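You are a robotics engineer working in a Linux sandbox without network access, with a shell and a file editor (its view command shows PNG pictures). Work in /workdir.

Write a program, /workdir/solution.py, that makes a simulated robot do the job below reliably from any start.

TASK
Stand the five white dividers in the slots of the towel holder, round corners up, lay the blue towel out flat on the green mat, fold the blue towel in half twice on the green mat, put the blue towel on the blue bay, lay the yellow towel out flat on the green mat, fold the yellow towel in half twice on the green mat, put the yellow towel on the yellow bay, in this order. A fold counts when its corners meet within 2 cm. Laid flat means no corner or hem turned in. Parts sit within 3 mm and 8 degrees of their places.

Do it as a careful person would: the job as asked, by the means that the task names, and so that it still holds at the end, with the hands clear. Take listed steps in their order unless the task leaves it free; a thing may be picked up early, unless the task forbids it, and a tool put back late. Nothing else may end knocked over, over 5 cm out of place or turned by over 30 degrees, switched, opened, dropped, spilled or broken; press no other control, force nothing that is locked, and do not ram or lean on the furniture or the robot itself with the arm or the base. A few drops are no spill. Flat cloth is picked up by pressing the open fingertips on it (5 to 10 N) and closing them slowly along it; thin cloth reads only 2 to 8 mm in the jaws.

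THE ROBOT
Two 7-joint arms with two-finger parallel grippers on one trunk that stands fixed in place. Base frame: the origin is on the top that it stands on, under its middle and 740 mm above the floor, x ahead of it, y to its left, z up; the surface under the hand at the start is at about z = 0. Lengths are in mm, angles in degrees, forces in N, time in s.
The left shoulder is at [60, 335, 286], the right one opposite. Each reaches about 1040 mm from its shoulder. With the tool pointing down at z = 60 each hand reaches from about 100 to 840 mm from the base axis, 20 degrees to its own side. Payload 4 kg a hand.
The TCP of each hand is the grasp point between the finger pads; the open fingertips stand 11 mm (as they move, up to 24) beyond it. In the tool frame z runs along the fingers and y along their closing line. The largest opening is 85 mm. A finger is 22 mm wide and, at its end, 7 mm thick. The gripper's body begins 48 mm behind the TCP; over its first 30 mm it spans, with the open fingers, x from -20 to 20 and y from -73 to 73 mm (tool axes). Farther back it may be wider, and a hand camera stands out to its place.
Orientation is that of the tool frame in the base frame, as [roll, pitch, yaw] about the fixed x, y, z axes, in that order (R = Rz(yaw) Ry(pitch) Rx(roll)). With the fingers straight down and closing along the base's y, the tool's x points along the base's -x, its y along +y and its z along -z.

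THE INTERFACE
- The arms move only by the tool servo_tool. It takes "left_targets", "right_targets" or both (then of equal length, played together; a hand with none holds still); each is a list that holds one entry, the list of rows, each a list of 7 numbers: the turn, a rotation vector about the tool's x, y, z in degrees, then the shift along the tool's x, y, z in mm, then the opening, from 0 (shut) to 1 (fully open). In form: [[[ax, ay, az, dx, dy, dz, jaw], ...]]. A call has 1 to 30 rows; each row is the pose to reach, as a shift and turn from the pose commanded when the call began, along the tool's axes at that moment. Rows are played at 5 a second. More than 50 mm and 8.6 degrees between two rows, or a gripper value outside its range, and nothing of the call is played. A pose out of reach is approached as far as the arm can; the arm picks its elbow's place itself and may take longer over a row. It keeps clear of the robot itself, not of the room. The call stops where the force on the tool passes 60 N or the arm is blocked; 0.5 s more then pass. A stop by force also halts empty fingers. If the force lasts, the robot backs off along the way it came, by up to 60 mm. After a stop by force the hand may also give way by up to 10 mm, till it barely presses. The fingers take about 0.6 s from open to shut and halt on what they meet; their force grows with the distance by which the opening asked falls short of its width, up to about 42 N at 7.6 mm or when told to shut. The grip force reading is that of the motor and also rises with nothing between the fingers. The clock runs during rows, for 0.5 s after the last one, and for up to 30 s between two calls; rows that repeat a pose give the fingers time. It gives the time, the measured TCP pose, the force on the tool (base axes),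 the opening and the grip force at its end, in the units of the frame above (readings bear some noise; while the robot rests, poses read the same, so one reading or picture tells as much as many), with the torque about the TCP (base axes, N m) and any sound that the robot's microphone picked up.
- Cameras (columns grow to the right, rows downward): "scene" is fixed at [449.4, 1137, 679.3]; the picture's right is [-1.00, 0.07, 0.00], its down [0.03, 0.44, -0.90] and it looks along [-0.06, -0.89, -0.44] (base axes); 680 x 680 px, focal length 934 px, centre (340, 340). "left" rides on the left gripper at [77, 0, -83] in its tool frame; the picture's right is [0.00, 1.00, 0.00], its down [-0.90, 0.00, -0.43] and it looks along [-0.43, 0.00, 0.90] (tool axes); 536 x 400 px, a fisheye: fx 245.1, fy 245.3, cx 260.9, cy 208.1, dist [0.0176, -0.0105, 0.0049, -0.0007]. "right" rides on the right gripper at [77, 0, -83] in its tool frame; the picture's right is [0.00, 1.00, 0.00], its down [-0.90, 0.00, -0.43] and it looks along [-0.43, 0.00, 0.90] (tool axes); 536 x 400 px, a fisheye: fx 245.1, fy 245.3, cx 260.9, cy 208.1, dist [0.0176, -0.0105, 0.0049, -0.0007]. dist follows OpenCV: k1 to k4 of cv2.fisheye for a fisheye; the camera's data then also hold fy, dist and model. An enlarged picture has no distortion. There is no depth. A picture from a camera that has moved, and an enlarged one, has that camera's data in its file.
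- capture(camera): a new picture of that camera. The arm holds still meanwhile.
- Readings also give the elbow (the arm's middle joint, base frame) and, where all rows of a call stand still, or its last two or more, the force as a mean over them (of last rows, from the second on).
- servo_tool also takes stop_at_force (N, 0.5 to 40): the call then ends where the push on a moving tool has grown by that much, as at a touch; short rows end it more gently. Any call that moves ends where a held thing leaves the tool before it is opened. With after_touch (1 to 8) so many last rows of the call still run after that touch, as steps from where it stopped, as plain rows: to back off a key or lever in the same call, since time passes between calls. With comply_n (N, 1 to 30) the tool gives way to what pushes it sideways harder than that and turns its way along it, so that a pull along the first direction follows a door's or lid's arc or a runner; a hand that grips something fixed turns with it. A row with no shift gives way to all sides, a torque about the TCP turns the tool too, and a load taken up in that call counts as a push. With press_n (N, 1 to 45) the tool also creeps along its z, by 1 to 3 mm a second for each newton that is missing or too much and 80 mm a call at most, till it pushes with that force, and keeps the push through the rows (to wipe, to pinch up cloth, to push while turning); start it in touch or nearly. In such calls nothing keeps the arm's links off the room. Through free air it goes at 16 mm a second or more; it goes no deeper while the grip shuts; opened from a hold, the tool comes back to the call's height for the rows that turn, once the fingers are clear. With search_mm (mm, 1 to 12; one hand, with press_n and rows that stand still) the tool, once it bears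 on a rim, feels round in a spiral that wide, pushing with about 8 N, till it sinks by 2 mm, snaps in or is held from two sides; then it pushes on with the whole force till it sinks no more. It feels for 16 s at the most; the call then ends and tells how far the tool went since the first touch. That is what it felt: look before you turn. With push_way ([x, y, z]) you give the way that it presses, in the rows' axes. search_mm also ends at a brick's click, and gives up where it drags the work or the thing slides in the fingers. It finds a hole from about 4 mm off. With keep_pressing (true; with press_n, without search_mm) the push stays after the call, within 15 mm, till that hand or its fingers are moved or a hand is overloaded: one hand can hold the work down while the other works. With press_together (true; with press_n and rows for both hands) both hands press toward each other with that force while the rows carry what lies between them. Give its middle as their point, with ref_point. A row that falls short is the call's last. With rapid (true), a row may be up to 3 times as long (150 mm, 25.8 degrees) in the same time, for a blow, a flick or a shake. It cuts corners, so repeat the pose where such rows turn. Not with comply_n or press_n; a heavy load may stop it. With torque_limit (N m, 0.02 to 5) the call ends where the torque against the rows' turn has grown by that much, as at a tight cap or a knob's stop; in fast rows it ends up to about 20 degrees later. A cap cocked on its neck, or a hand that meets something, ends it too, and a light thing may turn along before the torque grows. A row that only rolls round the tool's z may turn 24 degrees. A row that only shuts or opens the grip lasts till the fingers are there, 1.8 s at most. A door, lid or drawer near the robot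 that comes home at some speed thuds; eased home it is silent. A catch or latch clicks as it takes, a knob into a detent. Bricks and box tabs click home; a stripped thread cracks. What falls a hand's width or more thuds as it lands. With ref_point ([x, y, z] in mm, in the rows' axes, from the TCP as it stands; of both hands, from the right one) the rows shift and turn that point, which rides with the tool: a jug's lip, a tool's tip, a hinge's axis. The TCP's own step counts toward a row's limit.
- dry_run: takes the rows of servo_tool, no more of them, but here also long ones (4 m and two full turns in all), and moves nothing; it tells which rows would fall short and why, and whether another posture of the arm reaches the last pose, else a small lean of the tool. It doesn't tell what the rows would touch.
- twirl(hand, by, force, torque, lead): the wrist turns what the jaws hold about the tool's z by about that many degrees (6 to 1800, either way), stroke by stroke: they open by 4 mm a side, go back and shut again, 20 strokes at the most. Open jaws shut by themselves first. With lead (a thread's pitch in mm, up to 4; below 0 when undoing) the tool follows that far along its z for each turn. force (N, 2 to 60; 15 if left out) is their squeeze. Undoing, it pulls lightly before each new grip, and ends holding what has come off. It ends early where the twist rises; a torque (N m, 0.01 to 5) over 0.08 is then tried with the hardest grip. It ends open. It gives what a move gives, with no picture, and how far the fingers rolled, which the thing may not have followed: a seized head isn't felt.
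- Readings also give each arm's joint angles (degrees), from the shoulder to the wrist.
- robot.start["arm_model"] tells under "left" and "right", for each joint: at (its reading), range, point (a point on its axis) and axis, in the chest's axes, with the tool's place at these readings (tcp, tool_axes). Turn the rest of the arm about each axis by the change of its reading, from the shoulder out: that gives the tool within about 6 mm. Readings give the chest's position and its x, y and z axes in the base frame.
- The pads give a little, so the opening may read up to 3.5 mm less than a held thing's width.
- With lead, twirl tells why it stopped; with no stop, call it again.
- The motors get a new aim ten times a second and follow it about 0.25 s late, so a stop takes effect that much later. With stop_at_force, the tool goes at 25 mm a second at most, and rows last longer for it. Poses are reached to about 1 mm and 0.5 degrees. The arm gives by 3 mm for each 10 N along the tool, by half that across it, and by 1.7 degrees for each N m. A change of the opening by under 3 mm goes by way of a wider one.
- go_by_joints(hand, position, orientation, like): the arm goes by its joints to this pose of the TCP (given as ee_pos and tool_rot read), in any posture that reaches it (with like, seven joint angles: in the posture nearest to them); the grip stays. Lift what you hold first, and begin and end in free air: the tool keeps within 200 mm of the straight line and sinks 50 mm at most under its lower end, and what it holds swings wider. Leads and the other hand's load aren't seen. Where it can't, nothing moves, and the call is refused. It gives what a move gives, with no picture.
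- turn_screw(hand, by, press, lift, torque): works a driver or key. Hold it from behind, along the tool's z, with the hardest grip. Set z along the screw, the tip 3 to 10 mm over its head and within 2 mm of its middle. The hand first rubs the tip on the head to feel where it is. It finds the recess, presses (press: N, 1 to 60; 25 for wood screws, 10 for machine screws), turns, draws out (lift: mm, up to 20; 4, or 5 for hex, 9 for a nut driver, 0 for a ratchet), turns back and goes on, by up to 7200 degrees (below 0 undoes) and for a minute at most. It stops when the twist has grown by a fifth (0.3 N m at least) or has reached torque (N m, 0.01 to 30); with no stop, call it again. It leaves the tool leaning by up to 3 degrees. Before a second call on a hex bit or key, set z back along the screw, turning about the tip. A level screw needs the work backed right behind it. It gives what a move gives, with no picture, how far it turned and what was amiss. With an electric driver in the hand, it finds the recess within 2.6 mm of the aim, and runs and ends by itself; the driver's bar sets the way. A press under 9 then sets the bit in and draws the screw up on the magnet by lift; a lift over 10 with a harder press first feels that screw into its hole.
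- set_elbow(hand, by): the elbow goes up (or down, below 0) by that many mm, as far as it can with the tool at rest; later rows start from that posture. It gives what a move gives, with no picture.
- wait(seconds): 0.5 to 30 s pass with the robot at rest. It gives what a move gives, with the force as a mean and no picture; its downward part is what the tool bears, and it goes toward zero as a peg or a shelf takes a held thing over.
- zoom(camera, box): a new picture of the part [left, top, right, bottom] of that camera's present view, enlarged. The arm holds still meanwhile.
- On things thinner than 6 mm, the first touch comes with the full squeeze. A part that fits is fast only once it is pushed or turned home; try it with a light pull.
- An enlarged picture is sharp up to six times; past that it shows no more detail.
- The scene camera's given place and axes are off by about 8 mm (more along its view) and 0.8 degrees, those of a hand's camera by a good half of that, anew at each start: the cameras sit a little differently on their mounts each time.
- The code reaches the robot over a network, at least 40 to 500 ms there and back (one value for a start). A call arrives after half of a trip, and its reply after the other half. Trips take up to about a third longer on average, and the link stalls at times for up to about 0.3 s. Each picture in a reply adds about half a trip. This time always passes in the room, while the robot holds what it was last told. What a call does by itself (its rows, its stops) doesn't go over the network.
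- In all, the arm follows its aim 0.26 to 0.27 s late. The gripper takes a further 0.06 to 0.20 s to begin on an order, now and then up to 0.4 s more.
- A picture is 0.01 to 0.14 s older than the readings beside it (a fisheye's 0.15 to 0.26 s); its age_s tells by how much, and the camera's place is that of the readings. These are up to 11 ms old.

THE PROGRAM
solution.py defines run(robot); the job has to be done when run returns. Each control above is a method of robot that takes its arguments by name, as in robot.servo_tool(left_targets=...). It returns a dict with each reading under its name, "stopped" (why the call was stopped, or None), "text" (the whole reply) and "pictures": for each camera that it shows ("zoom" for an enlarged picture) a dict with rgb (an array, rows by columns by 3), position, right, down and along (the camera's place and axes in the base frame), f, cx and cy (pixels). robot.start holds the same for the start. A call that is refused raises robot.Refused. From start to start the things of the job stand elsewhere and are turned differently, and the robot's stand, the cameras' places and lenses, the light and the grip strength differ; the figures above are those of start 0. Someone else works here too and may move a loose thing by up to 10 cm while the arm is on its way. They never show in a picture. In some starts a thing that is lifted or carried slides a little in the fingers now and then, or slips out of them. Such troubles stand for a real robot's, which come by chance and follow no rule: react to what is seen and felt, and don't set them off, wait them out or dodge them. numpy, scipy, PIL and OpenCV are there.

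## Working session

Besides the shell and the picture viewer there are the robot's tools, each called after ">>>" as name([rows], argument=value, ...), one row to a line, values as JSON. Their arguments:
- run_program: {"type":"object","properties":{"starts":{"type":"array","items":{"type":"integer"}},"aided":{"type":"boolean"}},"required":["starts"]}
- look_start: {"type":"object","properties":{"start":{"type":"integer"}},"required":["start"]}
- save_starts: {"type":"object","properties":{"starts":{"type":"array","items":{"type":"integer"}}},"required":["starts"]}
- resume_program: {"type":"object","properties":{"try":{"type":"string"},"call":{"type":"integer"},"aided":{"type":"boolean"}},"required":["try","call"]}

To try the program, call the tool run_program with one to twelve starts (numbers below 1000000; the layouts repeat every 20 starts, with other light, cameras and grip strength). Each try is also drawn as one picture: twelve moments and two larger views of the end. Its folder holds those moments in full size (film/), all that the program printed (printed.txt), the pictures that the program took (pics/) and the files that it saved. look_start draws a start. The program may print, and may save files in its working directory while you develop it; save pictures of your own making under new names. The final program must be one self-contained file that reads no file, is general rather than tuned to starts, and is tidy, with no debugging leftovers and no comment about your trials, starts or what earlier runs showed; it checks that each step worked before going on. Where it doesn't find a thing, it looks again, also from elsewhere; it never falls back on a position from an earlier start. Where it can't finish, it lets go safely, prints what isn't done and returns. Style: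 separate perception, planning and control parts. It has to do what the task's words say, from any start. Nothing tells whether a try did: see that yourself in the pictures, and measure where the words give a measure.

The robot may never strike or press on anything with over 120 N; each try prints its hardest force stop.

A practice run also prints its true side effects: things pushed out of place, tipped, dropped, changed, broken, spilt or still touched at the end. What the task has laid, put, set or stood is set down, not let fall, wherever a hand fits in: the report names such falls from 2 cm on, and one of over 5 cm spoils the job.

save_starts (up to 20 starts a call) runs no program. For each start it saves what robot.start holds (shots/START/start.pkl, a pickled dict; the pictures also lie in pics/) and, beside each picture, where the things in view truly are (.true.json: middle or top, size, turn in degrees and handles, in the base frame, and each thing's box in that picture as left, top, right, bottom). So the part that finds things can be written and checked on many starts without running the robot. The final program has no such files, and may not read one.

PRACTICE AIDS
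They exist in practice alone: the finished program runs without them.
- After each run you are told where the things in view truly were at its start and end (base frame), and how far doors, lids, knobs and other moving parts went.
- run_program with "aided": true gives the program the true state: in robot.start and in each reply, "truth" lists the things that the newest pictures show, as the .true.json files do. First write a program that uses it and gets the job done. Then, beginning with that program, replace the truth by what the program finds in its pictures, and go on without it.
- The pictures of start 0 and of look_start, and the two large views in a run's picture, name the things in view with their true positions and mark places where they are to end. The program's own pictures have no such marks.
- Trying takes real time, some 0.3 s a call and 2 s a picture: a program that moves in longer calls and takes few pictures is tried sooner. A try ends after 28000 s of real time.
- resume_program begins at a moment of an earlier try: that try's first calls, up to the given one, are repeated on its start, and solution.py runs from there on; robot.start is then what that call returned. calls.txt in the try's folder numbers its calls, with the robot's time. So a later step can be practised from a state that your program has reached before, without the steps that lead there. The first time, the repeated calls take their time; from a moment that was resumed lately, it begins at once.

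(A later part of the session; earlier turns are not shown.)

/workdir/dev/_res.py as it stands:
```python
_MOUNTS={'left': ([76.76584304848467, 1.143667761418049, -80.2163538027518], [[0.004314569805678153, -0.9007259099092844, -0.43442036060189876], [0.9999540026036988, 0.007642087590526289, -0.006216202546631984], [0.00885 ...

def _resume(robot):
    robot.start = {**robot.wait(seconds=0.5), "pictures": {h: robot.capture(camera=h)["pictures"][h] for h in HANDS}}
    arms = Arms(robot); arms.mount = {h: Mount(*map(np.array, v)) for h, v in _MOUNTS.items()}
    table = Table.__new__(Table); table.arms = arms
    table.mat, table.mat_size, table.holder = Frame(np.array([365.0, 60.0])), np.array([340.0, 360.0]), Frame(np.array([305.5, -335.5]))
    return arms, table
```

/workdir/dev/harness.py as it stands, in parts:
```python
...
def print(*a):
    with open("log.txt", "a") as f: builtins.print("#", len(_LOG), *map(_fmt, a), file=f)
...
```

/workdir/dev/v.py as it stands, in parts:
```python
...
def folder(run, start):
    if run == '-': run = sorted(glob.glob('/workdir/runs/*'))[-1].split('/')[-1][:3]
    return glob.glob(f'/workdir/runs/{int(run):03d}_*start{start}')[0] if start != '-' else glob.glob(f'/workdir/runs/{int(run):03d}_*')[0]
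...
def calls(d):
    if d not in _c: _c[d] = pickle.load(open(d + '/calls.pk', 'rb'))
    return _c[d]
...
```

```bash
cd /workdir && sed -n '323,$p' src/e_job.py
```

```text
class Towel:
    """Spreads one towel on the mat, folds it twice and lays it in its bay."""

    def __init__(self, arms, table, colour):
        self.arms, self.table, self.colour = arms, table, colour
        self.place = None
        self.folds = 0
        self.tugs = 0
        self.skews = []
        self.hung_from = None
        self.laid = False
        self.carried = False

    @property
    def work(self):
        return self.table.mat.child(10.0, 0.0)

    def finish(self):
        """Look, then take the step that the towel's state calls for, until it lies in its bay."""
        steps = (self._fold_once, self._fold_again, self._put_away)
        for _ in range(ROUNDS):
            try:
                if self.carried:
                    self._fetch_back()
                cloth = self._survey()
                on_mat = box_distance(self.table.mat.local(cloth.points), self.table.mat_size).max() < 12 * self.folds
                if not (cloth.is_neat(self.folds, self.work.angle) and (on_mat or self.folds == 2)):
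                    self._spread(cloth)
                elif not self.folds and self._wrong_face_up(cloth):
                    self._turn_over(cloth)
                else:
                    steps[self.folds](cloth)
                    self.folds, self.tugs, self.skews = self.folds + 1, 0, []
                    if self.folds == len(steps):
                        return
            except Setback as setback:
                print(f"{self.colour} towel: {setback}")
                self._let_go()
        raise Setback(f"the {self.colour} towel could not be finished")

    def _outline(self, view):
        return find_cloth(view, self.colour, (1 + self.folds) * LAYER, self.table.holder)

    def _survey(self):
        """The towel's whole outline, seen from straight above."""
        arms, hand = self.arms, "left"
        height, spread = ((430.0, 30.0), (370.0, 28.0), (310.0, 25.0))[self.folds]
        arms.rest("right")
        cloth = None
        for yaw, extra in ((180.0, 0.0), (180.0, 50.0), (120.0, 100.0), (230.0, 100.0)):
            if self.place is None:
                self.place = self.table.search(hand, self._outline, f"{self.colour} towel").middle
            view = arms.look_from(hand, self.place, height + extra, self.work.angle + yaw, spread + extra / 12)
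            cloth = self._outline(view)
            self.place = cloth.middle if cloth else None
            if cloth and not cloth.hidden.any() and length(cloth.middle - view.eye[:2]) < 80:
                break
        if not cloth:
            raise Setback(f"the {self.colour} towel is not in view")
        return cloth

    def _pinch(self, holds, pinch):
        paths = together({hand: pinch_path(hold, pinch) for hand, hold in holds.items()})
        self.arms.travel({hand: altered(q, rise=40) for hand, q in paths[0].items()}, height=130.0)
        self.arms.move(paths[:2], step=12.0)
        self.arms.move(paths, press_n=pinch.press)
        print("pinch", [self.arms.opening(h) for h in holds])
        if min(map(self.arms.opening, holds)) < pinch.least_opening:
            self.arms.move(together({h: release_path(hold, pinch, 0.0) for h, hold in holds.items()}), step=5.0)
            raise Setback("the pinch missed a layer")

    def _let_go(self):
        """Open the hands, after trailing down on the mat whatever one of them holds aloft."""
        arms = self.arms
        with suppress(Setback):
            aloft = [h for h in HANDS if arms.holds(h) and arms.pose(h)[Z] > 70]
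            if len(aloft) == 1:
                arms.rest(*(h for h in HANDS if h not in aloft))
            if aloft:
                now = {h: arms.pose(h) for h in aloft}
                shift = self.work.origin - np.mean([q[XY] for q in now.values()], axis=0)
                onward = shift + 110 * way(self.work.angle)
                arms.travel({h: altered(q, shift) for h, q in now.items()}, height=240.0, step=25.0)
                arms.move([{h: altered(q, onward, 50 - q[Z]) for h, q in now.items()}], step=20.0)
        with suppress(Setback):
            arms.move([{h: altered(arms.pose(h), rise=8, jaw=45.0) for h in HANDS if arms.jaw[h] < 20}] * 2)

    def _spread(self, cloth):
        """One step toward a flat towel."""
        doubled = self.laid and cloth.area < 0.65 * TOWEL_SIDE ** 2
        self.folds, self.tugs, self.laid, self.skews = 0, self.tugs + 1, False, []
        holder, tangled = self.table.holder, doubled or self.tugs > 4
        corners = [c for c in cloth.corners() if c.doubt < 2.7 and has_room(c, holder)]
        if self.hung_from is not None:
            corners = trailing_corners(cloth, self.hung_from, holder)
        edge, self.hung_from = free_edge(cloth, self.work.angle, holder), None
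        if tangled or not (edge or corners):
            self._shake_out("left", cloth.middle)
            self.tugs = 0
        elif edge:
            self._lay_flat(edge)
            self.laid = True
        else:
            self._free_an_edge(cloth, corners[0])

    def _shake_out(self, hand, place):
        """Lift the towel by a pleat of its top layer, so that folds drop out and corners trail."""
        arms = self.arms
        low = pose(place, tip_reach(50.0), 110.0 * SIDE[hand], 50.0)
        arms.travel({hand: altered(low, rise=110)}, height=130.0)
        arms.go(hand, low, step=6.0, stop_at_force=3.0)
        top = arms.pose(hand)[Z] - low[Z]
        jaws = np.r_[np.full(3, 50.0), np.linspace(50.0, 0.0, 12), 0.0]
        arms.go(hand, *[pose(place, top + tip_reach(jaw), low[YAW], jaw) for jaw in jaws], press_n=6.0)
        if not arms.holds(hand):
            raise Setback("the pinch caught no cloth")
        self._hang_and_trail(hand, place)
        self._let_go()

    def _hang_and_trail(self, hand, middle):
        """Let the towel hang from one hand, then trail it down on the mat as a kite."""
        arms, track = self.arms, self.work.child(0.0, -20.0, 22.0 if hand == "left" else -5.0)
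        here, clear = arms.pose(hand), TOWEL_SIDE * np.sqrt(2) + 60
        yaw = track.angle + 90 * SIDE[hand]
        start = pose(track.world([-160, 0]), clear, yaw, 0.0)
        aloft = (here[XY], clear + 50) if self.carried else ((here[XY] + track.origin) / 2, clear + 10)
        arms.go(hand, altered(here, rise=40), pose((here[XY] + middle) / 2, 230.0, here[YAW], 0.0),
                pose(*aloft, here[YAW], 0.0), *[start] * 5, step=30.0)
        self.place, self.carried = track.world([50, 0]), False
        arms.go(hand, pose(track.world([-130, 0]), clear - 65, yaw, 0.0),
                pose(track.world([245, 0]), 35.0, yaw, 0.0), step=25.0)
        self.hung_from = arms.pose(hand)[XY]

    def _free_an_edge(self, cloth, corner):
        """Hung from a corner and a point beside the opposite one, the towel lets one edge trail."""
        arms = self.arms
        yaw = hold_on("left", corner, 90.0, 360.0).yaw
        close_up = self._outline(arms.look_from("left", corner.origin, 235.0, yaw))
        same = [c for c in (close_up.corners() if close_up else []) if length(c.origin - corner.origin) < 25]
        if not same:
            raise Setback("the corner is not where it was")
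        self._pinch({"left": hold_on("left", same[0], yaw, 360.0)}, CORNER_PINCH)
        self._hang_and_trail("left", cloth.middle)
        kite = self._outline(arms.look_from("right", self.work.world([-30, -70]), 320.0, self.work.angle - 160))
        if not kite:
            raise Setback("the trailed towel is not in view")
        if length(kite.points - arms.pose("left")[XY]).max() < TOWEL_SIDE:
            raise Setback("it hangs doubled")
        rim = rim_beside_tail(kite, arms.pose("left")[XY])
        self.hung_from = None
        self._pinch({"right": hold_on("right", rim, -180.0)}, CORNER_PINCH)
        track = self.work.child(17.0, 20.0, 28.0)
        yaws = self._yaws_across(track)
        width = self._hang_taut(track, yaws, -60)
        arms.move([abreast(track, x, z, width, yaws) for x, z in (*TRAIL, (112, 34))], step=20.0)
        self.place = track.world([60, -30])
        self._let_go()

    def _yaws_across(self, track):
        """The hands' yaws once the line between them has been turned across a track."""
        left, right = map(self.arms.pose, HANDS)
        turn = nearest_angle(track.angle + 90 - heading(left - right), 0.0)
        return {"left": left[YAW] + turn, "right": right[YAW] + turn}

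    def _hang_taut(self, track, yaws, x):
        """Lift what both hands hold and draw it taut; returns the distance between the hands."""
        arms = self.arms
        now = {h: arms.pose(h) for h in HANDS}
        edge = now["left"][XY] - now["right"][XY]
        lying = Frame(now["right"][XY] + edge / 2, heading(edge) - 90)
        slack = max(length(edge) - 20, 202.0)
        arms.move([{h: altered(q, rise=25) for h, q in now.items()},
                   abreast(lying, 0, 200, slack, {h: q[YAW] for h, q in now.items()}),
                   *[abreast(track, x, 340, slack, yaws)] * 3], step=25.0)
        arms.move([abreast(track, x, 340, slack + 70, yaws)], step=2.0, stop_at_force=2.0)
        print("width", length(arms.pose("left")[XY] - arms.pose("right")[XY]))
        return length(arms.pose("left")[XY] - arms.pose("right")[XY]) - 3

    def _lay_flat(self, corners):
        """Take up an edge by its corners and trail the towel down on the mat."""
        arms, work = self.arms, self.work
        ahead = heading(corners["left"].origin - corners["right"].origin) - 90
        self._pinch({h: hold_on(h, corners[h], ahead + 200 * SIDE[h]) for h in HANDS}, CORNER_PINCH)
        square = {h: nearest_angle(work.angle + 90, yaw, 180.0) for h, yaw in self._yaws_across(work).items()}
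        yaws = {h: square[h] + 15 * SIDE[h] for h in HANDS}
        width = self._hang_taut(work, yaws, -60)
        ends = {}
        for hand in HANDS:
            corner = work.world(np.array([1, SIDE[hand]]) * TOWEL_SIDE / 2)
            goal = Hold(corner, heading(work.origin - corner), square[hand] + 45 * SIDE[hand])
            ends[hand] = laying_path(goal, (TOWEL_SIDE - width) / np.sqrt(2), 0) + smoothing_path(goal, 1)
        arms.move([abreast(work, x, z, width, yaws) for x, z in TRAIL], step=20.0)
        arms.move(together(ends), step=8.0)
        self.place = work.origin

    def _wrong_face_up(self, cloth):
        """The weave skews to one side, by the face that is up; only one face folds evenly."""
        self.skews = [cloth.skew(self.work.angle) - 3.5, *(-skew for skew in self.skews)]
        return sum(self.skews) < 3.0 - len(self.skews) and len(self.skews) < 5

    def _turn_over(self, cloth):
        quad = cloth.quad(self.work.angle)
        self._lay_flat({"left": quad_corner(quad, 3), "right": quad_corner(quad, 0)})

    def _fold(self, holds, goals, pinch, laid):
        """Pinch edges, carry them over to their goals and lay them down."""
        arms = self.arms
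        self._pinch(holds, pinch)
        ends = {h: laying_path(goal, laid, pinch.layers) for h, goal in goals.items()}
        arms.move(together({h: arc(arms.pose(h), end[0]) for h, end in ends.items()}))
        arms.move(together(ends), step=7.0)

    def _fold_once(self, cloth):
        """Both hands carry the near corners over to the far ones."""
        quad = cloth.quad(self.work.angle)
        far = Frame(quad[1:3].mean(axis=0), heading(quad[2] - quad[1]) - 90)
        holds, goals = {}, {}
        for hand, near in (("left", 3), ("right", 0)):
            side = SIDE[hand]
            holds[hand] = hold_on(hand, quad_corner(quad, near), 45.0 * side)
            goal = far.child(BEYOND[hand], side * FOLD_WIDTH / 2 - FOLD_SHIFT, -135 * side)
            goals[hand] = hold_on(hand, goal, holds[hand].yaw + 90 * side)
        self._fold(holds, goals, FOLD_PINCH, CORNER_LAID)
        if SKIM_FOLD:
            self.arms.move(together({h: smoothing_path(goal, 2) for h, goal in goals.items()}), step=8.0)
        self.lower = quad
        self.place = (far.origin + cloth.middle) / 2

    def _fold_again(self, cloth):
        """The left hand carries the strip's left end over to the right end of its lower layer."""
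        quad = cloth.quad(self.work.angle)
        self.place = (quad[0] + quad[1] + 2 * cloth.middle) / 4
        if length(quad[1:3] - self.lower[1:3]).max() < 30:
            quad = self.lower
        start = quad[2] + END_BIAS * unit(quad[3] - quad[2])
        end = quad[1] + (END_BIAS - END_AHEAD) * unit(quad[0] - quad[1])
        if END_HOLDS:
            holds = side_by_side(Frame(start, heading(end - start)), END_HOLDS)
            goals = {h: Hold(k.edge + end - start, k.inward + 180, k.yaw, k.pitch) for h, k in holds.items()}
            self._fold(holds, goals, END_PINCH, END_LAID)
            return self.arms.move(together({h: parting_path(self.arms.pose(h)) for h in HANDS}), step=25.0)
        hold = hold_on("left", Frame(start, heading(end - start)), 180.0)
        self._fold({"left": hold}, {"left": Hold(end, hold.inward + 180, hold.yaw)}, END_PINCH, END_LAID)

    def _turn_round(self, cloth):
        """Slide the folded towel round until its open side faces as the front of the holder does."""
        arms, work, angle = self.arms, self.work, self.table.holder.angle
        packet, _ = bounding_box(cloth.points, work.angle)
        self.place = work.world([10.0, -50.0])
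        path = turning_path(packet, Frame(self.place, angle - 94.0))
        arms.travel({"left": altered(path[0], rise=30)}, height=60.0)
        arms.go("left", path[0], step=10.0)
        arms.go("left", *path, press_n=5.0)
        arms.go("left", altered(path[-1], rise=60), step=15.0)
        cloth = self._survey()
        if not cloth.is_neat(2, angle):
            raise Setback("it has come undone")
        return bounding_box(cloth.points, angle)

    def _put_away(self, cloth):
        """Both hands carry the folded towel by all layers of its open side into its bay."""
        arms, table = self.arms, self.table
        arms.rest("left")
        if not table.holder_stayed(self._look_at_bay()):
            with suppress(Setback):
                table.find_holder()
        arms.rest("right")
        packet, size = self._turn_round(cloth)
        holds = side_by_side(packet.child(-size[0] / 2, 0.0), STACK_HOLDS)
        goals = side_by_side(table.holder.child(*BAYS[self.colour]).child(-77.0 - CREEP + DRAG, 5.0), STACK_HOLDS)
        self._pinch(holds, STACK_PINCH)
        self.carried = True
        path = together({h: carrying_path(holds[h], goals[h], size[0]) for h in HANDS})
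        arms.move(path[:5], step=20.0)
        arms.move(path[5:], step=9.0)
        arms.move(together({h: release_path(goals[h], STACK_PINCH, HOLDER_FLOOR) for h in HANDS}), step=4.0)
        print("joints", [np.round(arms.reading[h + "_joint angles"]).astype(int) for h in HANDS])
        arms.move(together({h: parting_path(arms.pose(h)) for h in HANDS}), step=25.0)
        arms.rest("left")
        if find_overhang(self._look_at_bay(), self.colour, table.holder) is not None:
            raise Setback("it does not lie within its bay")

    def _look_at_bay(self):
        holder = self.table.holder
        return self.arms.look_from("right", holder.world(BAYS[self.colour]), 380.0, holder.angle - 180)

    def _fetch_back(self):
        """Bring a towel that has slipped on its way, or lies badly in its bay, back to the mat."""
        self.folds = 0
        self.arms.rest("left")
        holder = self.table.holder
        bay = holder.world(BAYS[self.colour])
        for lookout in ((self.place + bay) / 2, self.work.origin):
            place = find_overhang(self.arms.look_from("right", lookout, 450.0, -180.0), self.colour, holder)
            if place is not None:
                break
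        self._shake_out("right", bay if place is None else place)


def run(robot):
    arms = Arms(robot)
    to_do = ["stand the dividers in the holder", *(f"fold the {colour} towel and put it on its bay" for colour in COLOURS)]
    try:
        table = Table(arms)
        dividers = Dividers(arms, table)
        for slot in SLOTS[:FILL]:
            dividers.fill(slot)
        to_do.pop(0)
        for colour in COLOURS:
            Towel(arms, table, colour).finish()
            to_do.pop(0)
    except (Setback, robot.Refused) as reason:
        print(f"Stopping: {reason}. Not done: {'; '.join(to_do)}.")
    arms.rest(*HANDS)
COLOURS = ("blue", "yellow")
ROUNDS = 25
FILL = 5
TRIES = 14
```

```bash
cd /workdir && cat src/b_perception.py
```

```text
# ---------------------------------------------------------------------------------------------
# Perception
# ---------------------------------------------------------------------------------------------

@dataclass
class Mount:
    """A hand camera's place and axes (right, down, along as columns) in its tool's frame."""
    place: np.ndarray
    axes: np.ndarray

    def corrected(self, error):
        turn = Rotation.from_rotvec(error[3:6], degrees=True).as_matrix()
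        return Mount(self.place + error[:3], self.axes @ turn)


@dataclass
class Plan:
    """A picture redrawn to scale on a level plane; rows run along the frame's y."""
    rgb: np.ndarray
    seen: np.ndarray
    frame: Frame
    xs: np.ndarray
    ys: np.ndarray

    def world(self, pixels):
        step = self.xs[1] - self.xs[0]
        return self.frame.world(np.asarray(pixels) * step + [self.xs[0], self.ys[0]])

    def places(self):
        return self.frame.world(np.dstack(np.meshgrid(self.xs, self.ys)))


class View:
    """An undistorted picture of a hand camera, placed by the pose of its tool."""

    def __init__(self, picture, hand_pose, mount):
        self.rgb = without_cast(picture["rgb"].astype(np.float32))
        self.focal = picture["f"]
        self.centre = np.array([picture["cx"], picture["cy"]])
        self.pose = hand_pose
        self.eye, self.axes = self.camera(mount)
        self.seen = self._beside_gripper()

    def camera(self, mount):
        tool = tool_axes(self.pose)
        return self.pose[XYZ] + tool @ mount.place, tool @ mount.axes

    def pixels(self, points):
        local = (points - self.eye) @ self.axes
        return self.centre + self.focal * local[..., :2] / np.maximum(local[..., 2:], 1.0)

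    def on_level(self, pixels, z, mount=None):
        eye, axes = self.camera(mount) if mount else (self.eye, self.axes)
        rays = np.c_[(pixels - self.centre) / self.focal, np.ones(len(pixels))] @ axes.T
        return eye[:2] + rays[:, :2] * ((z - eye[2]) / rays[:, 2:])

    def plan(self, frame, half, z, step=1.0):
        xs, ys = (np.arange(-reach, reach + step / 2, step) for reach in half)
        places = frame.world(np.dstack(np.meshgrid(xs, ys)))
        where = self.pixels(np.dstack([places, np.full(places.shape[:2], z)])).astype(np.float32)
        seen = cv2.remap(self.seen, where, None, cv2.INTER_NEAREST) > 0
        return Plan(cv2.remap(self.rgb, where, None, cv2.INTER_LINEAR), seen, frame, xs, ys)

    def _beside_gripper(self):
        pad, tip = self.pose[JAW] / 2, tip_reach(self.pose[JAW])
        finger = [(14, pad - 3, tip + 4), (14, pad + 12, tip + 4),
                  (16, pad - 3, tip - 42), (16, pad + 20, tip - 42)]
        links = [(21, pad - 2, tip - 40), (21, pad + 24, tip - 40), (23, 74, -90), (23, 0, -90)]
        palm = [(22, 0, -58), (22, 40, -58), (42, 0, -110), (42, 42, -110)]
        seen = np.zeros(self.rgb.shape[:2], np.uint8)
        seen[2:-2, 2:-2] = 1
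        for part in (finger, links, palm):
            for side in (1, -1):
                points = np.array([(x * s, y * side, z) for x, y, z in part for s in (1, -1)])
                pixels = self.pixels(self.pose[XYZ] + points @ tool_axes(self.pose).T)
                cv2.fillConvexPoly(seen, cv2.convexHull(np.round(pixels).astype(np.int32)), 0)
        return seen


def chroma(rgb):
    """Red and blue against green, as logarithms, which shade leaves as they are."""
    logs = np.log(rgb + 2.0)
    return logs[..., 0] - logs[..., 1], logs[..., 2] - logs[..., 1]


def without_cast(rgb):
    """The picture with its colours scaled so that the table is grey."""
    small = cv2.resize(rgb, (96, 96), interpolation=cv2.INTER_AREA)
    red, blue = chroma(small)
    grey = (np.hypot(red - 0.06, blue + 0.06) < 0.17) & (small[..., 1] > 70)
    if grey.mean() < 0.03:
        return rgb
    return rgb * np.exp([-np.median(red[grey]), 0, -np.median(blue[grey])]).astype(np.float32)


def has_colour(rgb, colour):
    red, blue = chroma(rgb)
    tests = {"green": (red < -0.2) & (blue < 0.0),
             "blue": (blue > 0.13) & (red < -0.12),
             "yellow": (blue < -0.55) & (red > -0.2) & (red < 0.02 - 0.35 * blue),
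             "wood": (red > 0.07) & (blue < -0.12) & (blue > -0.5),
             "white": np.hypot(red, blue) < 0.22,
             "grey": np.hypot(red, blue) < 0.13}
    return tests[colour] & (rgb.max(axis=-1) > 20)


def colour_mask(picture, colour):
    return has_colour(cv2.GaussianBlur(picture.rgb, (0, 0), 1.0), colour) & (picture.seen > 0)


def outlines(mask, least_area):
    """The outer contours of a mask's patches in pixels, the largest first."""
    found = cv2.findContours(mask.astype(np.uint8), cv2.RETR_EXTERNAL, cv2.CHAIN_APPROX_NONE)[0]
    found = sorted(found, key=cv2.contourArea, reverse=True)
    return [c[:, 0].astype(np.float32) for c in found if cv2.contourArea(c) >= least_area]


def morphed(mask, operation, size):
    disc = cv2.getStructuringElement(cv2.MORPH_ELLIPSE, (size, size))
    return cv2.morphologyEx(mask.astype(np.uint8), operation, disc) > 0


def bounding_box(points, angle_near=0.0):
    """The frame and the size of the smallest rectangle round the points."""
    middle, _, angle = cv2.minAreaRect(points.astype(np.float32))
    frame = Frame(np.array(middle), nearest_angle(angle, angle_near, 90.0))
    return frame, np.ptp(frame.local(points), axis=0)


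def colour_border(view, inside, outside):
    """Where one colour meets another in a view, to a fraction of a pixel."""
    found = [np.zeros((0, 2))]
    steps = np.linspace(-4.0, 4.0, 17)
    for contour in outlines(colour_mask(view, inside), 500):
        along = unit(np.roll(contour, -4, axis=0) - np.roll(contour, 4, axis=0))
        outward = np.c_[-along[:, 1], along[:, 0]]
        where = (contour[:, None] + outward[:, None] * steps[:, None]).astype(np.float32)
        profile = cv2.remap(view.rgb, where, None, cv2.INTER_LINEAR)
        first, last = profile[:, :2].mean(axis=1), profile[:, -2:].mean(axis=1)
        change = first - last
        share = np.einsum("nkc,nc->nk", profile - last[:, None], change)
        share /= length(change)[:, None] ** 2 + 1e-6
        offset = (share[:, 1:] + share[:, :-1]).mean(axis=1) * 4.0 - 4.0
        clean = has_colour(first, inside) & has_colour(last, outside)
        clean &= cv2.remap(view.seen, where, None, cv2.INTER_NEAREST).all(axis=1)
        found.append((contour + outward * offset[:, None])[clean][::3])
    return np.vstack(found)


def overview(view, z):
    return view.plan(Frame(view.eye[:2]), (460, 460), z, step=2.0)


def find_mat(views):
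    """The mat's rough frame and size from the green in these views."""
    points = []
    for view in views:
        plan = overview(view, 0.0)
        points += [plan.world(c) for c in outlines(colour_mask(plan, "green"), 2500)[:1]]
    return bounding_box(np.vstack(points)) if points else None


def calibrate(views, mount, mat, size):
    """Fit a camera's mount together with the mat's frame and size to the mat's edges."""
    borders = [colour_border(view, "green", "grey") for view in views]
    if sum(len(border) > 60 for border in borders) < 3:
        raise Setback("too little of the mat's edge is in view")

    def misfit(x):
        frame, trial = Frame(x[6:8], x[8]), mount.corrected(x)
        edge = [box_distance(frame.local(view.on_level(border, 0.0, trial)), x[9:])
                for view, border in zip(views, borders)]
        return np.concatenate(edge + [x[:3] / 20, x[3:6] / 3])

    x = np.r_[np.zeros(6), mat.origin, mat.angle, size]
    for scale in (8.0, 2.0, 0.5):
        fit = least_squares(misfit, x, loss="cauchy", f_scale=scale)
        x = fit.x
    if np.median(np.abs(fit.fun)) > 0.8:
        raise Setback("the views of the mat do not agree")
    return mount.corrected(x), Frame(x[6:8], x[8]), x[9:]


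def find_holder(view):
    """The holder's frame, from a blue and a yellow patch that lie side by side in wood."""
    plan = overview(view, HOLDER_FLOOR)
    middles = {colour: [bounding_box(plan.world(c))[0].origin
                        for c in outlines(colour_mask(plan, colour), 2000)] for colour in BAYS}
    for blue in middles["blue"]:
        for yellow in middles["yellow"]:
            if abs(length(blue - yellow) - 2 * BAYS["blue"][1]) < 40:
                holder = fit_holder(view, Frame((blue + yellow) / 2, heading(blue - yellow) - 90))
                if holder:
                    return holder
    return None


def fit_holder(view, guess):
    """The holder's frame fitted to the edges of its painted bays, or None if they do not fit."""
    edges = {colour: view.on_level(colour_border(view, colour, "wood"), HOLDER_FLOOR)
             for colour in BAYS}
    if sum(map(len, edges.values())) < 80:
        return None

    def in_bays(x):
        return np.vstack([Frame(x[:2], x[2]).local(edges[c]) - BAYS[c] for c in BAYS])

    x = np.r_[guess.origin, guess.angle]
    for scale in (10.0, 2.0, 0.5):
        fit = least_squares(lambda x: box_distance(in_bays(x), BAY_PAINT), x,
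                            loss="cauchy", f_scale=scale)
        x = fit.x
    fitting = np.abs(fit.fun) < 1.5
    on_sides = (np.abs(in_bays(x)) - BAY_PAINT / 2).argmax(axis=1)[fitting]
    if fitting.mean() < 0.6 or np.bincount(on_sides, minlength=2).min() < 20:
        return None
    return Frame(x[:2], x[2])


def find_stand(view):
    """The frame of the black divider stand, with x along its slots and away from the robot."""
    plan = overview(view, 2 * STAND_FLOOR)
    smooth = cv2.GaussianBlur(plan.rgb, (0, 0), 1.0)
    bright = smooth.max(axis=2)
    table = np.percentile(bright[colour_mask(plan, "grey")], 70)
    dark = (bright < 0.55 * table) & (np.hypot(*chroma(smooth)) < 0.25) & plan.seen
    dark = morphed(morphed(dark, cv2.MORPH_OPEN, 3), cv2.MORPH_CLOSE, 21)
    for contour in outlines(dark, 4000):
        frame, size = bounding_box(plan.world(contour))
        if size.min() > 120 and size.max() < 235:
            within = box_distance(frame.local(plan.places()), size) < -15
            slope_y, slope_x = np.gradient(bright)
            across = np.degrees(np.angle(((slope_x + 1j * slope_y)[within] ** 2).sum())) / 2
            return Frame(frame.origin, nearest_angle(across + 90, 0.0, 180.0))
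    return None


def white_band(profile, ys, table):
    """The two sides of the white band nearest the middle of a colour profile, or None."""
    white = ndimage.gaussian_filter1d(profile[:, 2], 1.0)
    slope = np.gradient(white)
    bands = []
    for rise in find_peaks(slope, 0.02 * table)[0]:
        for fall in find_peaks(-slope, 0.02 * table)[0]:
            if not 4.0 < ys[fall] - ys[rise] < 20.0 or rise < 8 or fall > len(ys) - 9:
                continue
            inside = white[rise + 4:fall - 3].min()
            contrast = inside - max(white[rise - 8:rise - 3].mean(), white[fall + 4:fall + 9].mean())
            tint = np.hypot(*chroma(profile[rise + 4:fall - 3].mean(axis=0)))
            if inside > 0.62 * table and contrast > 0.1 * table and tint < 0.2:
                bands.append((ys[rise], ys[fall]))
    return min(bands, key=lambda band: abs(sum(band)), default=None)


def find_top_edge(view, guess, z):
    """The frame of an upright divider near a guess, seen edge-on from above its +x end."""
    step = 0.25
    plan = view.plan(guess, (115, 27), z, step)
    white, table = plan.rgb[..., 2], np.median(view.rgb[..., 1])
    bands = {x: white_band(plan.rgb[:, np.abs(plan.xs - x) < 5].mean(axis=1), plan.ys, table)
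             for x in range(-15, 60, 10)}
    stations = [x for x, band in bands.items() if band]
    if len(stations) < 6:
        return None
    middles = [np.mean(bands[x]) for x in stations]
    line = tuple(siegelslopes(middles, stations))
    if np.median(np.abs(np.polyval(line, stations) - middles)) > 0.6:
        return None
    rows = (np.polyval(line, plan.xs) - plan.ys[0]) / step
    along = ndimage.map_coordinates(ndimage.uniform_filter(white, (11, 1)),
                                    [rows, np.arange(len(rows))], order=1, mode="nearest")
    fall = -ndimage.gaussian_filter1d(along, 2.0, order=1)
    beyond = (plan.xs > 55) & plan.seen[len(plan.ys) // 2]
    darker = plan.xs[beyond & (along < 0.66 * np.median(along[np.abs(plan.xs - 35) < 20]))]
    if len(darker):
        beyond &= np.abs(plan.xs - darker[0]) < 5
    edge = guess.child(0.0, line[1], np.degrees(np.arctan(line[0])))
    end = edge.world([plan.xs[(fall * beyond).argmax()], 0.0])
    end = view.on_level(view.pixels(np.array([[*end, z]])), z - DIVIDER_RADIUS)[0]
    return edge.child(edge.local(end)[0] - DIVIDER_LENGTH / 2, 0.0)


def leans_on_neighbour(view, place):
    """Whether a white face covers the black gap between a place in the stand and the next one."""
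    plan = view.plan(place.child(30.0, STAND_PITCH / 2), (35, 8), DIVIDER_HEIGHT / 2)
    return np.mean(plan.rgb.min(axis=2) > 0.62 * np.median(view.rgb[..., 1])) > 0.7


@dataclass
class Plate(Frame):
    """The upper face of a lying divider, with y toward its round corners and the lean of its normal."""
    z: float = 0.0
    lean: tuple = (0.0, 0.0)


def fit_plate(view, pixels, guess):
    """A lying divider fitted to an outline in a view, or None if that has not its shape."""
    rays = np.c_[(pixels - view.centre) / view.focal, np.ones(len(pixels))] @ view.axes.T

    def misfit(x):
        axes = tool_axes(np.r_[x, 0.0])
        eye, along = (view.eye - x[XYZ]) @ axes, rays @ axes
        points = eye[:2] - along[:, :2] * eye[2] / along[:, 2:]
        radius = DIVIDER_RADIUS * (points[:, 1] > 0)
        beyond = np.abs(points) - (DIVIDER_LENGTH / 2, DIVIDER_HEIGHT / 2) + radius[:, None]
        return np.r_[length(beyond.clip(0)) + beyond.max(axis=1).clip(None, 0) - radius, x[LEAN] / 30]

    fits = [least_squares(misfit, [*guess.origin, HOLDER_FLOOR, guess.angle + turn, *lean], loss="soft_l1")
            for turn in (0.0, 180.0) for lean in (10 * guess.axes[1], -10 * guess.axes[1])]
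    fit = min(fits, key=lambda fit: fit.cost)
    if np.percentile(np.abs(fit.fun), 90) > 1.5 or not -15 < fit.x[Z] < 65 or length(fit.x[LEAN]) > 45:
        return None
    return Plate(fit.x[XY], fit.x[YAW], fit.x[Z], fit.x[LEAN])


def sharpest_edge(picture, contour, reach=7):
    """A contour's points moved sideways to where the picture darkens most on the way out."""
    along = unit(np.roll(contour, -4, axis=0) - np.roll(contour, 4, axis=0))
    outward, steps = np.c_[-along[:, 1], along[:, 0]], np.arange(-1.0, reach, 0.25)
    where = (contour[:, None] + outward[:, None] * steps[:, None]).astype(np.float32)
    fall = -ndimage.gaussian_filter1d(cv2.remap(picture, where, None, cv2.INTER_LINEAR), 2.0, order=1)
    return contour + outward * steps[fall.argmax(axis=1), None]


def find_lying(view):
    """A divider that lies on its face, from the even white patches that sharp edges enclose."""
    plan = view.plan(Frame(view.eye[:2]), (0.7 * view.eye[2],) * 2, HOLDER_FLOOR)
    white = plan.rgb[..., 2]
    slope = ndimage.gaussian_gradient_magnitude(np.log(white + 2.0), 1.2)
    bright = colour_mask(plan, "white") & (white > 0.7 * np.median(white[colour_mask(plan, "grey")]))
    for sharpness in (0.008, 0.012, 0.018, 0.027):
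        patches, _ = ndimage.label(morphed(bright & (slope < sharpness), cv2.MORPH_OPEN, 5))
        areas = np.bincount(patches.ravel()) / (DIVIDER_LENGTH * DIVIDER_HEIGHT)
        for label in np.flatnonzero((areas > 0.55) & (areas < 1.3)):
            points = plan.world(sharpest_edge(white, outlines(patches == label, 0)[0])[::3])
            guess = Frame(points.mean(axis=0), heading(np.linalg.eigh(np.cov(points.T))[1][:, 1]))
            plate = fit_plate(view, view.pixels(np.c_[points, np.full(len(points), HOLDER_FLOOR)]), guess)
            if plate:
                return plate
    return None


@dataclass
class Corner(Frame):
    """A tip of a towel's outline, facing inward; the less its doubt, the more like a true corner."""
    doubt: float = 0.0


class Cloth:
    """A towel's outline on the table: points 1 mm apart, counter-clockwise."""

    def __init__(self, plan, contour):
        points = plan.world(contour)
        hidden = morphed(~plan.seen, cv2.MORPH_DILATE, 9)
        hidden[[0, -1]] = hidden[:, [0, -1]] = True
        hidden = hidden[contour[:, 1].astype(int), contour[:, 0].astype(int)]
        self.area = cv2.contourArea(points.astype(np.float32), oriented=True)
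        if self.area < 0:
            points, hidden, self.area = points[::-1], hidden[::-1], -self.area
        points = ndimage.gaussian_filter1d(points, 1.2, axis=0, mode="wrap")
        run = np.r_[0.0, np.cumsum(length(np.diff(points, axis=0)))]
        even = np.arange(0.0, run[-1])
        self.points = np.c_[np.interp(even, run, points[:, 0]), np.interp(even, run, points[:, 1])]
        self.hidden = np.interp(even, run, hidden) > 0
        moments = cv2.moments(self.points.astype(np.float32))
        self.middle = np.array([moments["m10"], moments["m01"]]) / moments["m00"]

    def corners(self):
        """The outline's sharp outward points, the most corner-like first."""
        ahead = unit(np.roll(self.points, -12, axis=0) - self.points)
        behind = unit(self.points - np.roll(self.points, 12, axis=0))
        turn = np.degrees(np.angle((ahead @ [1, 1j]) / (behind @ [1, 1j] + 1e-9)))
        peaks = (turn == ndimage.maximum_filter1d(turn, 31, mode="wrap")) & (turn > 35)
        peaks &= ~ndimage.maximum_filter1d(self.hidden, 61, mode="wrap")
        return sorted(map(self._corner, np.flatnonzero(peaks)), key=lambda c: c.doubt)

    def _corner(self, index):
        tip = self.points[index]
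        sides, bends, gaps = [], [], []
        for sense in (1, -1):
            side = self.points.take(index + sense * np.arange(4, 42), axis=0, mode="wrap")
            direction = np.linalg.svd(side - side.mean(axis=0))[2][0]
            direction *= np.sign(direction @ (side[-1] - side[0]))
            normal = np.array([-direction[1], direction[0]])
            sides.append(heading(direction))
            bends.append(np.std(side @ normal))
            gaps.append(abs((tip - side.mean(axis=0)) @ normal))
        angle = (sides[1] - sides[0]) % 360
        doubt = abs(angle - 85) / 15 + max(bends) + max(gaps) / 3
        return Corner(tip, sides[0] + angle / 2, doubt)

    def rim(self, near, onward=0):
        """The outline's point so many mm on from a place, and the way into the cloth there."""
        index = length(self.points - near).argmin() + int(onward)
        before, here, after = self.points.take(index + np.array([-16, 0, 16]), axis=0, mode="wrap")
        return Frame(here, heading(after - before) + 90)

    def quad(self, angle):
        """The outline's four outermost points: near right, far right, far left, near left."""
        frame, _ = bounding_box(self.points, angle)
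        local = frame.local(self.points)
        return self.points[[(local @ d).argmax() for d in ((-1, -1), (1, -1), (1, 1), (-1, 1))]]

    def skew(self, angle):
        """By how much the diagonal to the far right is longer than the one to the far left."""
        quad = self.quad(angle)
        return length(quad[1] - quad[3]) - length(quad[2] - quad[0])

    def is_neat(self, folds, angle):
        """Whether this is the outline of the towel lying flat, or evenly folded so many times."""
        _, size = bounding_box(self.points, angle)
        quad = self.quad(angle)
        wanted = TOWEL_SIDE / np.array([(1, 1), (2, 1), (2, 2)][folds])
        diagonals = length(quad[:2] - quad[2:]) - length(wanted)
        excess, share = size - wanted, self.area / wanted.prod()
        print("neat", folds, excess, diagonals, share * 100, self.skew(angle))
        if folds:
            return excess.min() > -10 and excess.max() < 15 and diagonals.min() > -25 and share > 0.88
        return np.abs(excess).max() < 14 and diagonals.min() > -19 and share > 0.955


def find_cloth(view, colour, z, holder=None):
    """The largest patch of a towel's colour in a view, leaving out the holder if one is given."""
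    reach = min(400.0, view.eye[2])
    plan = view.plan(Frame(view.eye[:2]), (reach, reach), z)
    mask = colour_mask(plan, colour)
    if holder:
        mask &= off_board(plan.places(), holder) > 0
    found = outlines(morphed(mask, cv2.MORPH_OPEN, 3), 2500)
    return Cloth(plan, found[0]) if found else None


def find_overhang(view, colour, holder):
    """Where to take hold of a towel that shows outside its bay, clear of the dividers; or None."""
    plan = overview(view, HOLDER_FLOOR + 2 * LAYER)
    places = holder.local(plan.places())
    cloth = morphed(colour_mask(plan, colour), cv2.MORPH_OPEN, 5)
    outside = cloth & (box_distance(places - BAYS[colour], BAY_PAINT) > 18)
    if not outlines(outside, 60):
        return None
    for x, y, angle in SLOTS:
        cloth &= box_distance(Frame(np.array([x, y]), angle).local(places), (DIVIDER_LENGTH, 0)) > 20
    room = np.minimum(ndimage.distance_transform_edt(cloth), 20) - ndimage.distance_transform_edt(~outside) / 10
    return plan.world(np.unravel_index(room.argmax(), room.shape)[::-1])
```

```bash
cd /workdir && cat dev/build.py dev/fd.py dev/ev.sh dev/r.sh dev/l.sh; ls dev; ls runs | tail -3; ls runs/068_start* -d; ls runs/092_start13
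```

```text
"""build.py final | build.py '<variants dict>' [extra file]"""
import sys, glob, pickle
src = "".join(open(f).read() for f in sorted(glob.glob('/workdir/src/[a-e]_*.py')))
if sys.argv[1] != 'final':
    S = {}
    for i in range(20):
        s = pickle.load(open(f'/workdir/shots/{i}/start.pkl', 'rb')); S[i] = list(s['left_ee_pos']) + list(s['right_ee_pos'])
    src += open('/workdir/dev/harness.py').read() + f"\n_STARTS = {S!r}\n_VARIANTS = {sys.argv[1]}\n"
    for f in sys.argv[2:]: src += open(f).read()
compile(src, 'solution.py', 'exec')
open('/workdir/solution.py', 'w').write(src)
"""fold data: list of dicts per towel"""
import sys, glob, re, numpy as np
sys.path.insert(0,'/workdir/dev'); from v import *
sp=lambda c:np.linalg.norm(c[:,None,:2]-c[None,:,:2],axis=2).max()
def data(run):
    out=[]
    for d in sorted(glob.glob(f'/workdir/runs/{int(run):03d}_*'),key=lambda d:int(d.split('start')[-1])):
        log=calls(d)[0]; last={}; stage=prev=None; T=None; steps=''
        var=str({k:v for k,v in eval(open(d+'/log.txt').readline().split(' ',4)[-1]).items() if k not in('DROPS','ROUNDS')})
        for n,(name,where,kw,r) in enumerate(log,1):
            if name=='zoom':
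                for t in r.get('truth') or []:
                    if 'own_corners' in t: last[t['name'].split()[0]]=(np.array(t['own_corners']),np.array(t['centre']),n)
                if T and '_put_away' in where and 'bay0' not in T: T['bay0']=last[col][0][order]
            m=re.search(r'_fold_once|_fold_again|_put_away|_turn_over|_fetch_back|_lay_flat|_free_an_edge|_shake_out|_even|_survey',where)
            now=m.group(0) if m else stage
            if now!=stage or n==len(log):
                if now in('_lay_flat','_free_an_edge','_shake_out','_turn_over','_fetch_back'): steps+=now[1] if now!='_fetch_back' else 'B'
                if now=='_fold_once':
                    col=min(last,key=lambda k:np.linalg.norm(last[k][1][:2]-[365,60])); c,mid,k=last[col]
                    order=[int(((c-mid)[:,:2]@q).argmax()) for q in ((1,-1),(-1,-1),(-1,1),(1,1))]
                    T=dict(par=order[0]%2,id=d.split('start')[-1]+col[0],var=var,flat=c[order],n={'flat':k},steps=steps,dir=d); out.append(T); steps=''
                key={'_fold_once':'half','_fold_again':'quarter'}.get(prev) if stage=='_survey' else 'bay' if stage=='_put_away' else None
                if key and T and (key!='bay' or last[col][1][1]<-150): T[key]=last[col][0][order]; T[key+'_mid']=last[col][1]; T['n'][key]=last[col][2]
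                prev,stage=stage,now
            if T and 'press_n' in kw and stage in('_fold_once','_fold_again','_put_away'):
                T['w'+stage]=[r[h+'_opening'] for h in('right','left') if h+'_targets' in kw]
    return out

rel={'half':lambda c:np.array([c[1]-c[0],c[2]-c[3]])[:,:2],'quarter':lambda c:(c[1:]-c[0])[:,:2],'bay':lambda c:(c[1:]-c[0])[:,[1,0]]*[-1,1]}
if __name__=='__main__':
    run=sys.argv[1]
    if run=='-': run=sorted(glob.glob('/workdir/runs/*'))[-1].split('/')[-1][:3]
    I=lambda a:' '.join(','.join(str(int(round(x))) for x in r) for r in np.atleast_2d(a))
    D=data(run)
    for var in sorted({T['var'] for T in D}):
        print('==',var); G=[T for T in D if T['var']==var]
        for T in G:
            s=f"{T['id']} {T['steps']} p{T['par']}"
            if 'half' in T: s+=f" | {I(rel['half'](T['half']))}"
            if 'quarter' in T: s+=f" | q{sp(T['quarter']):.0f}"
            if 'bay' in T: s+=f" w{T['w_put_away'][0]} | {I(rel['bay'](T['bay']))} ({sp(T['bay']):.0f})"
            if len(sys.argv)<3: print(s)
        for par in (0,1):
          for k,f in rel.items():
            a=np.array([f(T[k]) for T in G if k in T and T['par']==par and (k=='half' or sp(T[k])<32)])
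            if len(a): print('  ',par,k,len(a),'mean',I(a.mean(0)),'sd',I(a.std(0)))
        print('   spreads',sorted(int(round(sp(T['bay']))) for T in G if 'bay' in T))
#!/bin/sh
cd /workdir; for d in $(ls -dv runs/$1_*); do echo "${d##*_}: $(grep -E "divider:|towel:|Stopping|CRASH|DROPPED|Error" $d/log.txt | sed 's/^# //; s/stopped in row.*left the tool.*/SLIP/; s/ divider://; s/lue towel//; s/ellow towel//' | grep -v "what was held" | cut -c1-60 | uniq -f1 -c | sed 's/^ *1 //; s/^ *\([0-9]*\) \([0-9]\)/\1x \2/' | tr '\n' ';')"; done
#!/bin/sh
# r.sh script 'V'
cd /workdir; python3 dev/build.py "{\"all\":{\"V\":$2}}" dev/_res.py dev/util.py dev/$1.py
#!/bin/sh
cd /workdir; for d in $(ls -d runs/* | tail -${1:-1}); do echo $d; grep -v -E "neat|real|^ +[~^]+$|^  File" $d/log.txt | sed 's,out of reach. approached as far as the arm can,,' | grep -v '^    ' | cut -c1-200; done
_res.py
base.py
build.py
cal011.pkl
cal_test.py
cal_test2.py
cal_test3.py
cal_test4.py
doe.py
ed.py
ev.sh
fd.py
fs.py
harness.py
hook.py
ik.py
l.sh
l1.pk
mk_res.py
o_bay.py
o_boot.py
o_car.py
o_car2.py
o_cor.py
o_cor2.py
o_end.py
o_f1.py
o_ik.py
o_kite.py
o_l1.py
o_lying.py
o_pair.py
o_quad.py
o_reg.py
off.py
ptest.py
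pw.sh
r.sh
sh.py
sheet.py
show.sh
src_v22
src_v23
src_v24
src_v25
src_v26
src_v27
tr.py
tw.py
two.py
util.py
v.py
x_away.py
x_away2.py
x_carry.py
x_carry2.py
x_carry3.py
x_chain.py
x_closed.py
x_cycle.py
x_doe.py
x_doe2.py
x_drag.py
x_drop.py
x_ell.py
x_f2.py
x_feel.py
x_fold2.py
x_iron.py
x_ly.py
x_page.py
x_peer.py
x_pinch.py
x_pinch2.py
x_post.py
x_put.py
x_rec.py
x_room.py
x_sect.py
x_side.py
x_soft.py
x_spine.py
x_spine2.py
x_str.py
x_top.py
x_tuck.py
x_tw.py
x_two.py
x_two2.py
x_two3.py
x_two_.py
090_start13
091_start13
092_start13
runs/068_start0
runs/068_start1
runs/068_start10
runs/068_start11
runs/068_start2
runs/068_start3
runs/068_start4
runs/068_start5
runs/068_start6
runs/068_start7
runs/068_start8
runs/068_start9
calls.pk
calls.txt
film
film.png
log.txt
pics
printed.txt
solution.py
```

```bash
cd /workdir && sh dev/ev.sh 065; cat dev/tr.py; python3 dev/tr.py 065 3 705 722
```

```text
start0: 3x 514 b: it hangs doubled;678 Stopping the b could not be finished;
start1: 86 DROPPED _custom_run/fill/_insert/travel 1.0;119 there is no room for the fingers beside it;2x 443 b: the pinch missed a layer;860 y: it does not lie within its bay;980 y: SLIP;1079 y: the pinch missed a layer;
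start2: 160 DROPPED _custom_run/fill/_insert/travel 1.0;464 b: it hangs doubled;772 y: the pinch missed a layer;
start3: 161 SLIP;25x 717 y: the left hand fell short of its goal;996 Stopping the y could not be finished;
start4: 137 DROPPED _custom_run/fill/_insert/travel 0.5;164 there is no room for the fingers beside it;233 SLIP;365 it does not go into its slot;2x 441 SLIP;2x 581 the fingers missed its edges;640 SLIP;705 the fingers missed its edges;706 SLIP;762 the fingers missed its edges;763 SLIP;839 there is no room for the fingers beside it;839 Stopping a divider could not be stood in its slot;3x 998 b: it hangs doubled;
start5: 63 DROPPED _custom_run/fill/_insert/travel 0.2;14x 234 there is no room for the fingers beside it;1201 Stopping a divider could not be stood in its slot;
start6: 159 DROPPED _custom_run/fill/_insert/travel 0.6;182 no divider between the fingers;221 SLIP;2x 645 b: it hangs doubled;
start7: 379 b: the pinch missed a layer;
start8: 295 b: the pinch caught no cloth;790 y: stopped in row 5 (right hand): the force on the tool ;887 y: the pinch missed a layer;
start9: 167 DROPPED _custom_run/fill/_take_next/_take 0.9;323 b: the pinch caught no cloth;2x 340 b: it hangs doubled;757 y: the pinch missed a layer;781 y: it does not lie within its bay;
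start10: 115 DROPPED _custom_run/fill/_insert/travel 1.0;484 b: it hangs doubled;506 b: stopped in row 3 (right hand): the arm was blocked; t;842 y: it hangs doubled;
start11: 5x 388 b: it hangs doubled;
"""tr.py RUN START a b : calls with the tilted/moving dividers' truth"""
import sys; sys.path.insert(0,'/workdir/dev')
from v import folder, calls
import numpy as np, glob
run=sys.argv[1]
d = sorted(glob.glob('/workdir/runs/*'))[-1] if run=='-' else folder(run, sys.argv[2])
log,_=calls(d); a,b=map(int,sys.argv[-2:]); last=set()
for n in range(1,min(b,len(log))+1):
    name,where,kw,r=log[n-1]
    tr={(tuple(int(v) for v in t['centre']),int(t['yaw']),t['tilt'],t['name'][:1]) for t in r.get('truth') or [] if 'divider' in t['name'] or 'holder' in t['name']}
    new=tr-last; last|=tr
    if n<a or name=='wait' or (name=='zoom' and not new): continue
    h='left' if 'left_targets' in kw and 'right_targets' not in kw else 'right'
    print(n,where[-34:],np.round(r.get(h+'_ee_pos',[])).astype(int),'F',np.round(r.get(h+'_ft_force',[])).astype(int),r.get(h+'_opening'),(r.get('stopped') or '')[:60],*new)
705 tom_run/finish/_survey/rest/travel [ 463 -384  271] F [0 0 0] 84.9 
706 un/finish/_survey/look_from/travel [372  33 326] F [0 0 0] 85.2 
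709 /_survey/look_from/travel/_untwist [ 462 -384  271] F [0 0 0] 84.9 
710 un/finish/_survey/look_from/travel [471   8 378] F [0 0 0] 85.2 
713 n/finish/_spread/_shake_out/travel [522  13 130] F [1 0 0] 50.3 
714 stom_run/finish/_spread/_shake_out [523  11  31] F [0 0 2] 50.3 stopped in row 19 (left hand): the force on the tool changed
715 stom_run/finish/_spread/_shake_out [524  12  33] F [1 0 6] 8.7 
716 _spread/_shake_out/_hang_and_trail [290  -5 454] F [0 0 0] 8.3 
717 _spread/_shake_out/_hang_and_trail [290  -5 454] F [0 0 0] 8.3 
718 _custom_run/finish/_let_go/travel [375  60 454] F [0 1 0] 8.3 
719 _custom_run/finish/_let_go [489  59  52] F [2 0 3] 8.3 
720 _custom_run/finish/_let_go [486  60  59] F [ 0  0 -1] 45.1 
721 un/finish/_survey/look_from/travel [469   8 329] F [0 1 0] 85.2 
```

```bash
cd /workdir && cat > dev/jj.py <<'E'
"""jj.py RUN START a b : calls with joints"""
import sys; sys.path.insert(0,'/workdir/dev')
from v import folder, calls
import numpy as np, glob
d = folder(sys.argv[1], sys.argv[2])
log,_=calls(d); a,b=map(int,sys.argv[3:5])
I=lambda v:','.join(str(int(round(x))) for x in v)
for n in range(a,min(b,len(log))+1):
    name,where,kw,r=log[n-1]
    if name in('wait','zoom'): continue
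    hs=[h for h in('left','right') if h+'_targets' in kw or kw.get('hand')==h]
    print(n,where[-28:],*[f"{h[0]} {I(r[h+'_ee_pos'])} F{I(r[h+'_ft_force'])} o{r[h+'_opening']:.0f} j {I(r[h+'_joint angles'])}" for h in hs if h+'_ee_pos' in r],(r.get('stopped') or '')[:70])
    if len(sys.argv)>5: print('   ',r.get('text','')[:int(sys.argv[5])])
E
python3 dev/jj.py 065 3 715 717 330; python3 dev/jj.py 065 8 783 792; python3 dev/jj.py 065 10 500 508
```

```text
715 un/finish/_spread/_shake_out l 524,12,33 F1,0,6 o9 j 29,51,-10,81,11,48,27 
    
716 d/_shake_out/_hang_and_trail l 290,-5,454 F0,0,0 o8 j 43,15,-18,63,4,103,10 
    
717 d/_shake_out/_hang_and_trail l 290,-5,454 F0,0,0 o8 j 43,15,-18,63,4,103,10 
    
783 free_an_edge/_hang_and_trail l 250,3,452 F0,0,-1 o4 j 41,11,-24,68,4,102,-11 
784 free_an_edge/_hang_and_trail l 228,-21,450 F1,0,-1 o4 j 44,13,-28,67,6,102,-2 
785 free_an_edge/_hang_and_trail l 603,130,34 F0,-1,-1 o4 j 12,54,-14,76,15,52,38 
786 ree_an_edge/look_from/travel r 290,-28,221 F0,0,0 o85 j 82,9,26,116,5,45,-40 
789 an_edge/_pinch/_pinch/travel r 371,-86,68 F-2,0,8 o52 j 51,32,22,119,-28,31,-21 
790 /_free_an_edge/_pinch/_pinch r 373,-82,62 F-3,-1,8 o64 j 58,35,26,116,-24,34,-27 stopped in row 5 (right hand): the force on the tool passed its limit 
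791 _custom_run/finish/_let_go l 603,130,43 F-1,0,-1 o45 j 12,53,-15,76,14,53,38 
792 n/finish/_survey/rest/travel r 458,-386,270 F0,1,0 o85 j -20,16,-16,96,4,69,48 
502 an_edge/_pinch/_pinch/travel r 502,15,65 F0,-1,0 o52 j 46,46,12,86,-10,45,-107 
503 /_free_an_edge/_pinch/_pinch r 501,16,26 F1,-1,1 o52 j 46,50,11,87,-10,40,-106 
504 /_free_an_edge/_pinch/_pinch r 526,23,26 F-3,-2,8 o8 j 44,52,12,82,-10,43,-105 
505 ead/_free_an_edge/_hang_taut l 296,132,342 F12,-27,-2 o7 j 24,-1,-15,101,-1,78,-32 r 378,-20,339 F-13,27,2 o9 j 41,18,-2,79,-2,82,-54 
506 ead/_free_an_edge/_hang_taut r 370,-19,342 F-3,8,1 o8 j 41,18,-2,79,-3,83,-54 stopped in row 3 (right hand): the arm was blocked; the commanded pose
507 om_run/finish/_let_go/travel l 339,133,342 F4,-6,-1 o5 j 22,3,-13,97,-1,78,-28 r 412,-13,341 F-3,6,1 o8 j 38,22,-1,72,-4,86,-51 
508 _custom_run/finish/_let_go l 448,132,51 F4,-9,0 o5 j 20,37,-8,110,6,31,-25 r 523,-14,52 F-2,8,1 o8 j 31,50,-1,80,-4,52,-41 
```

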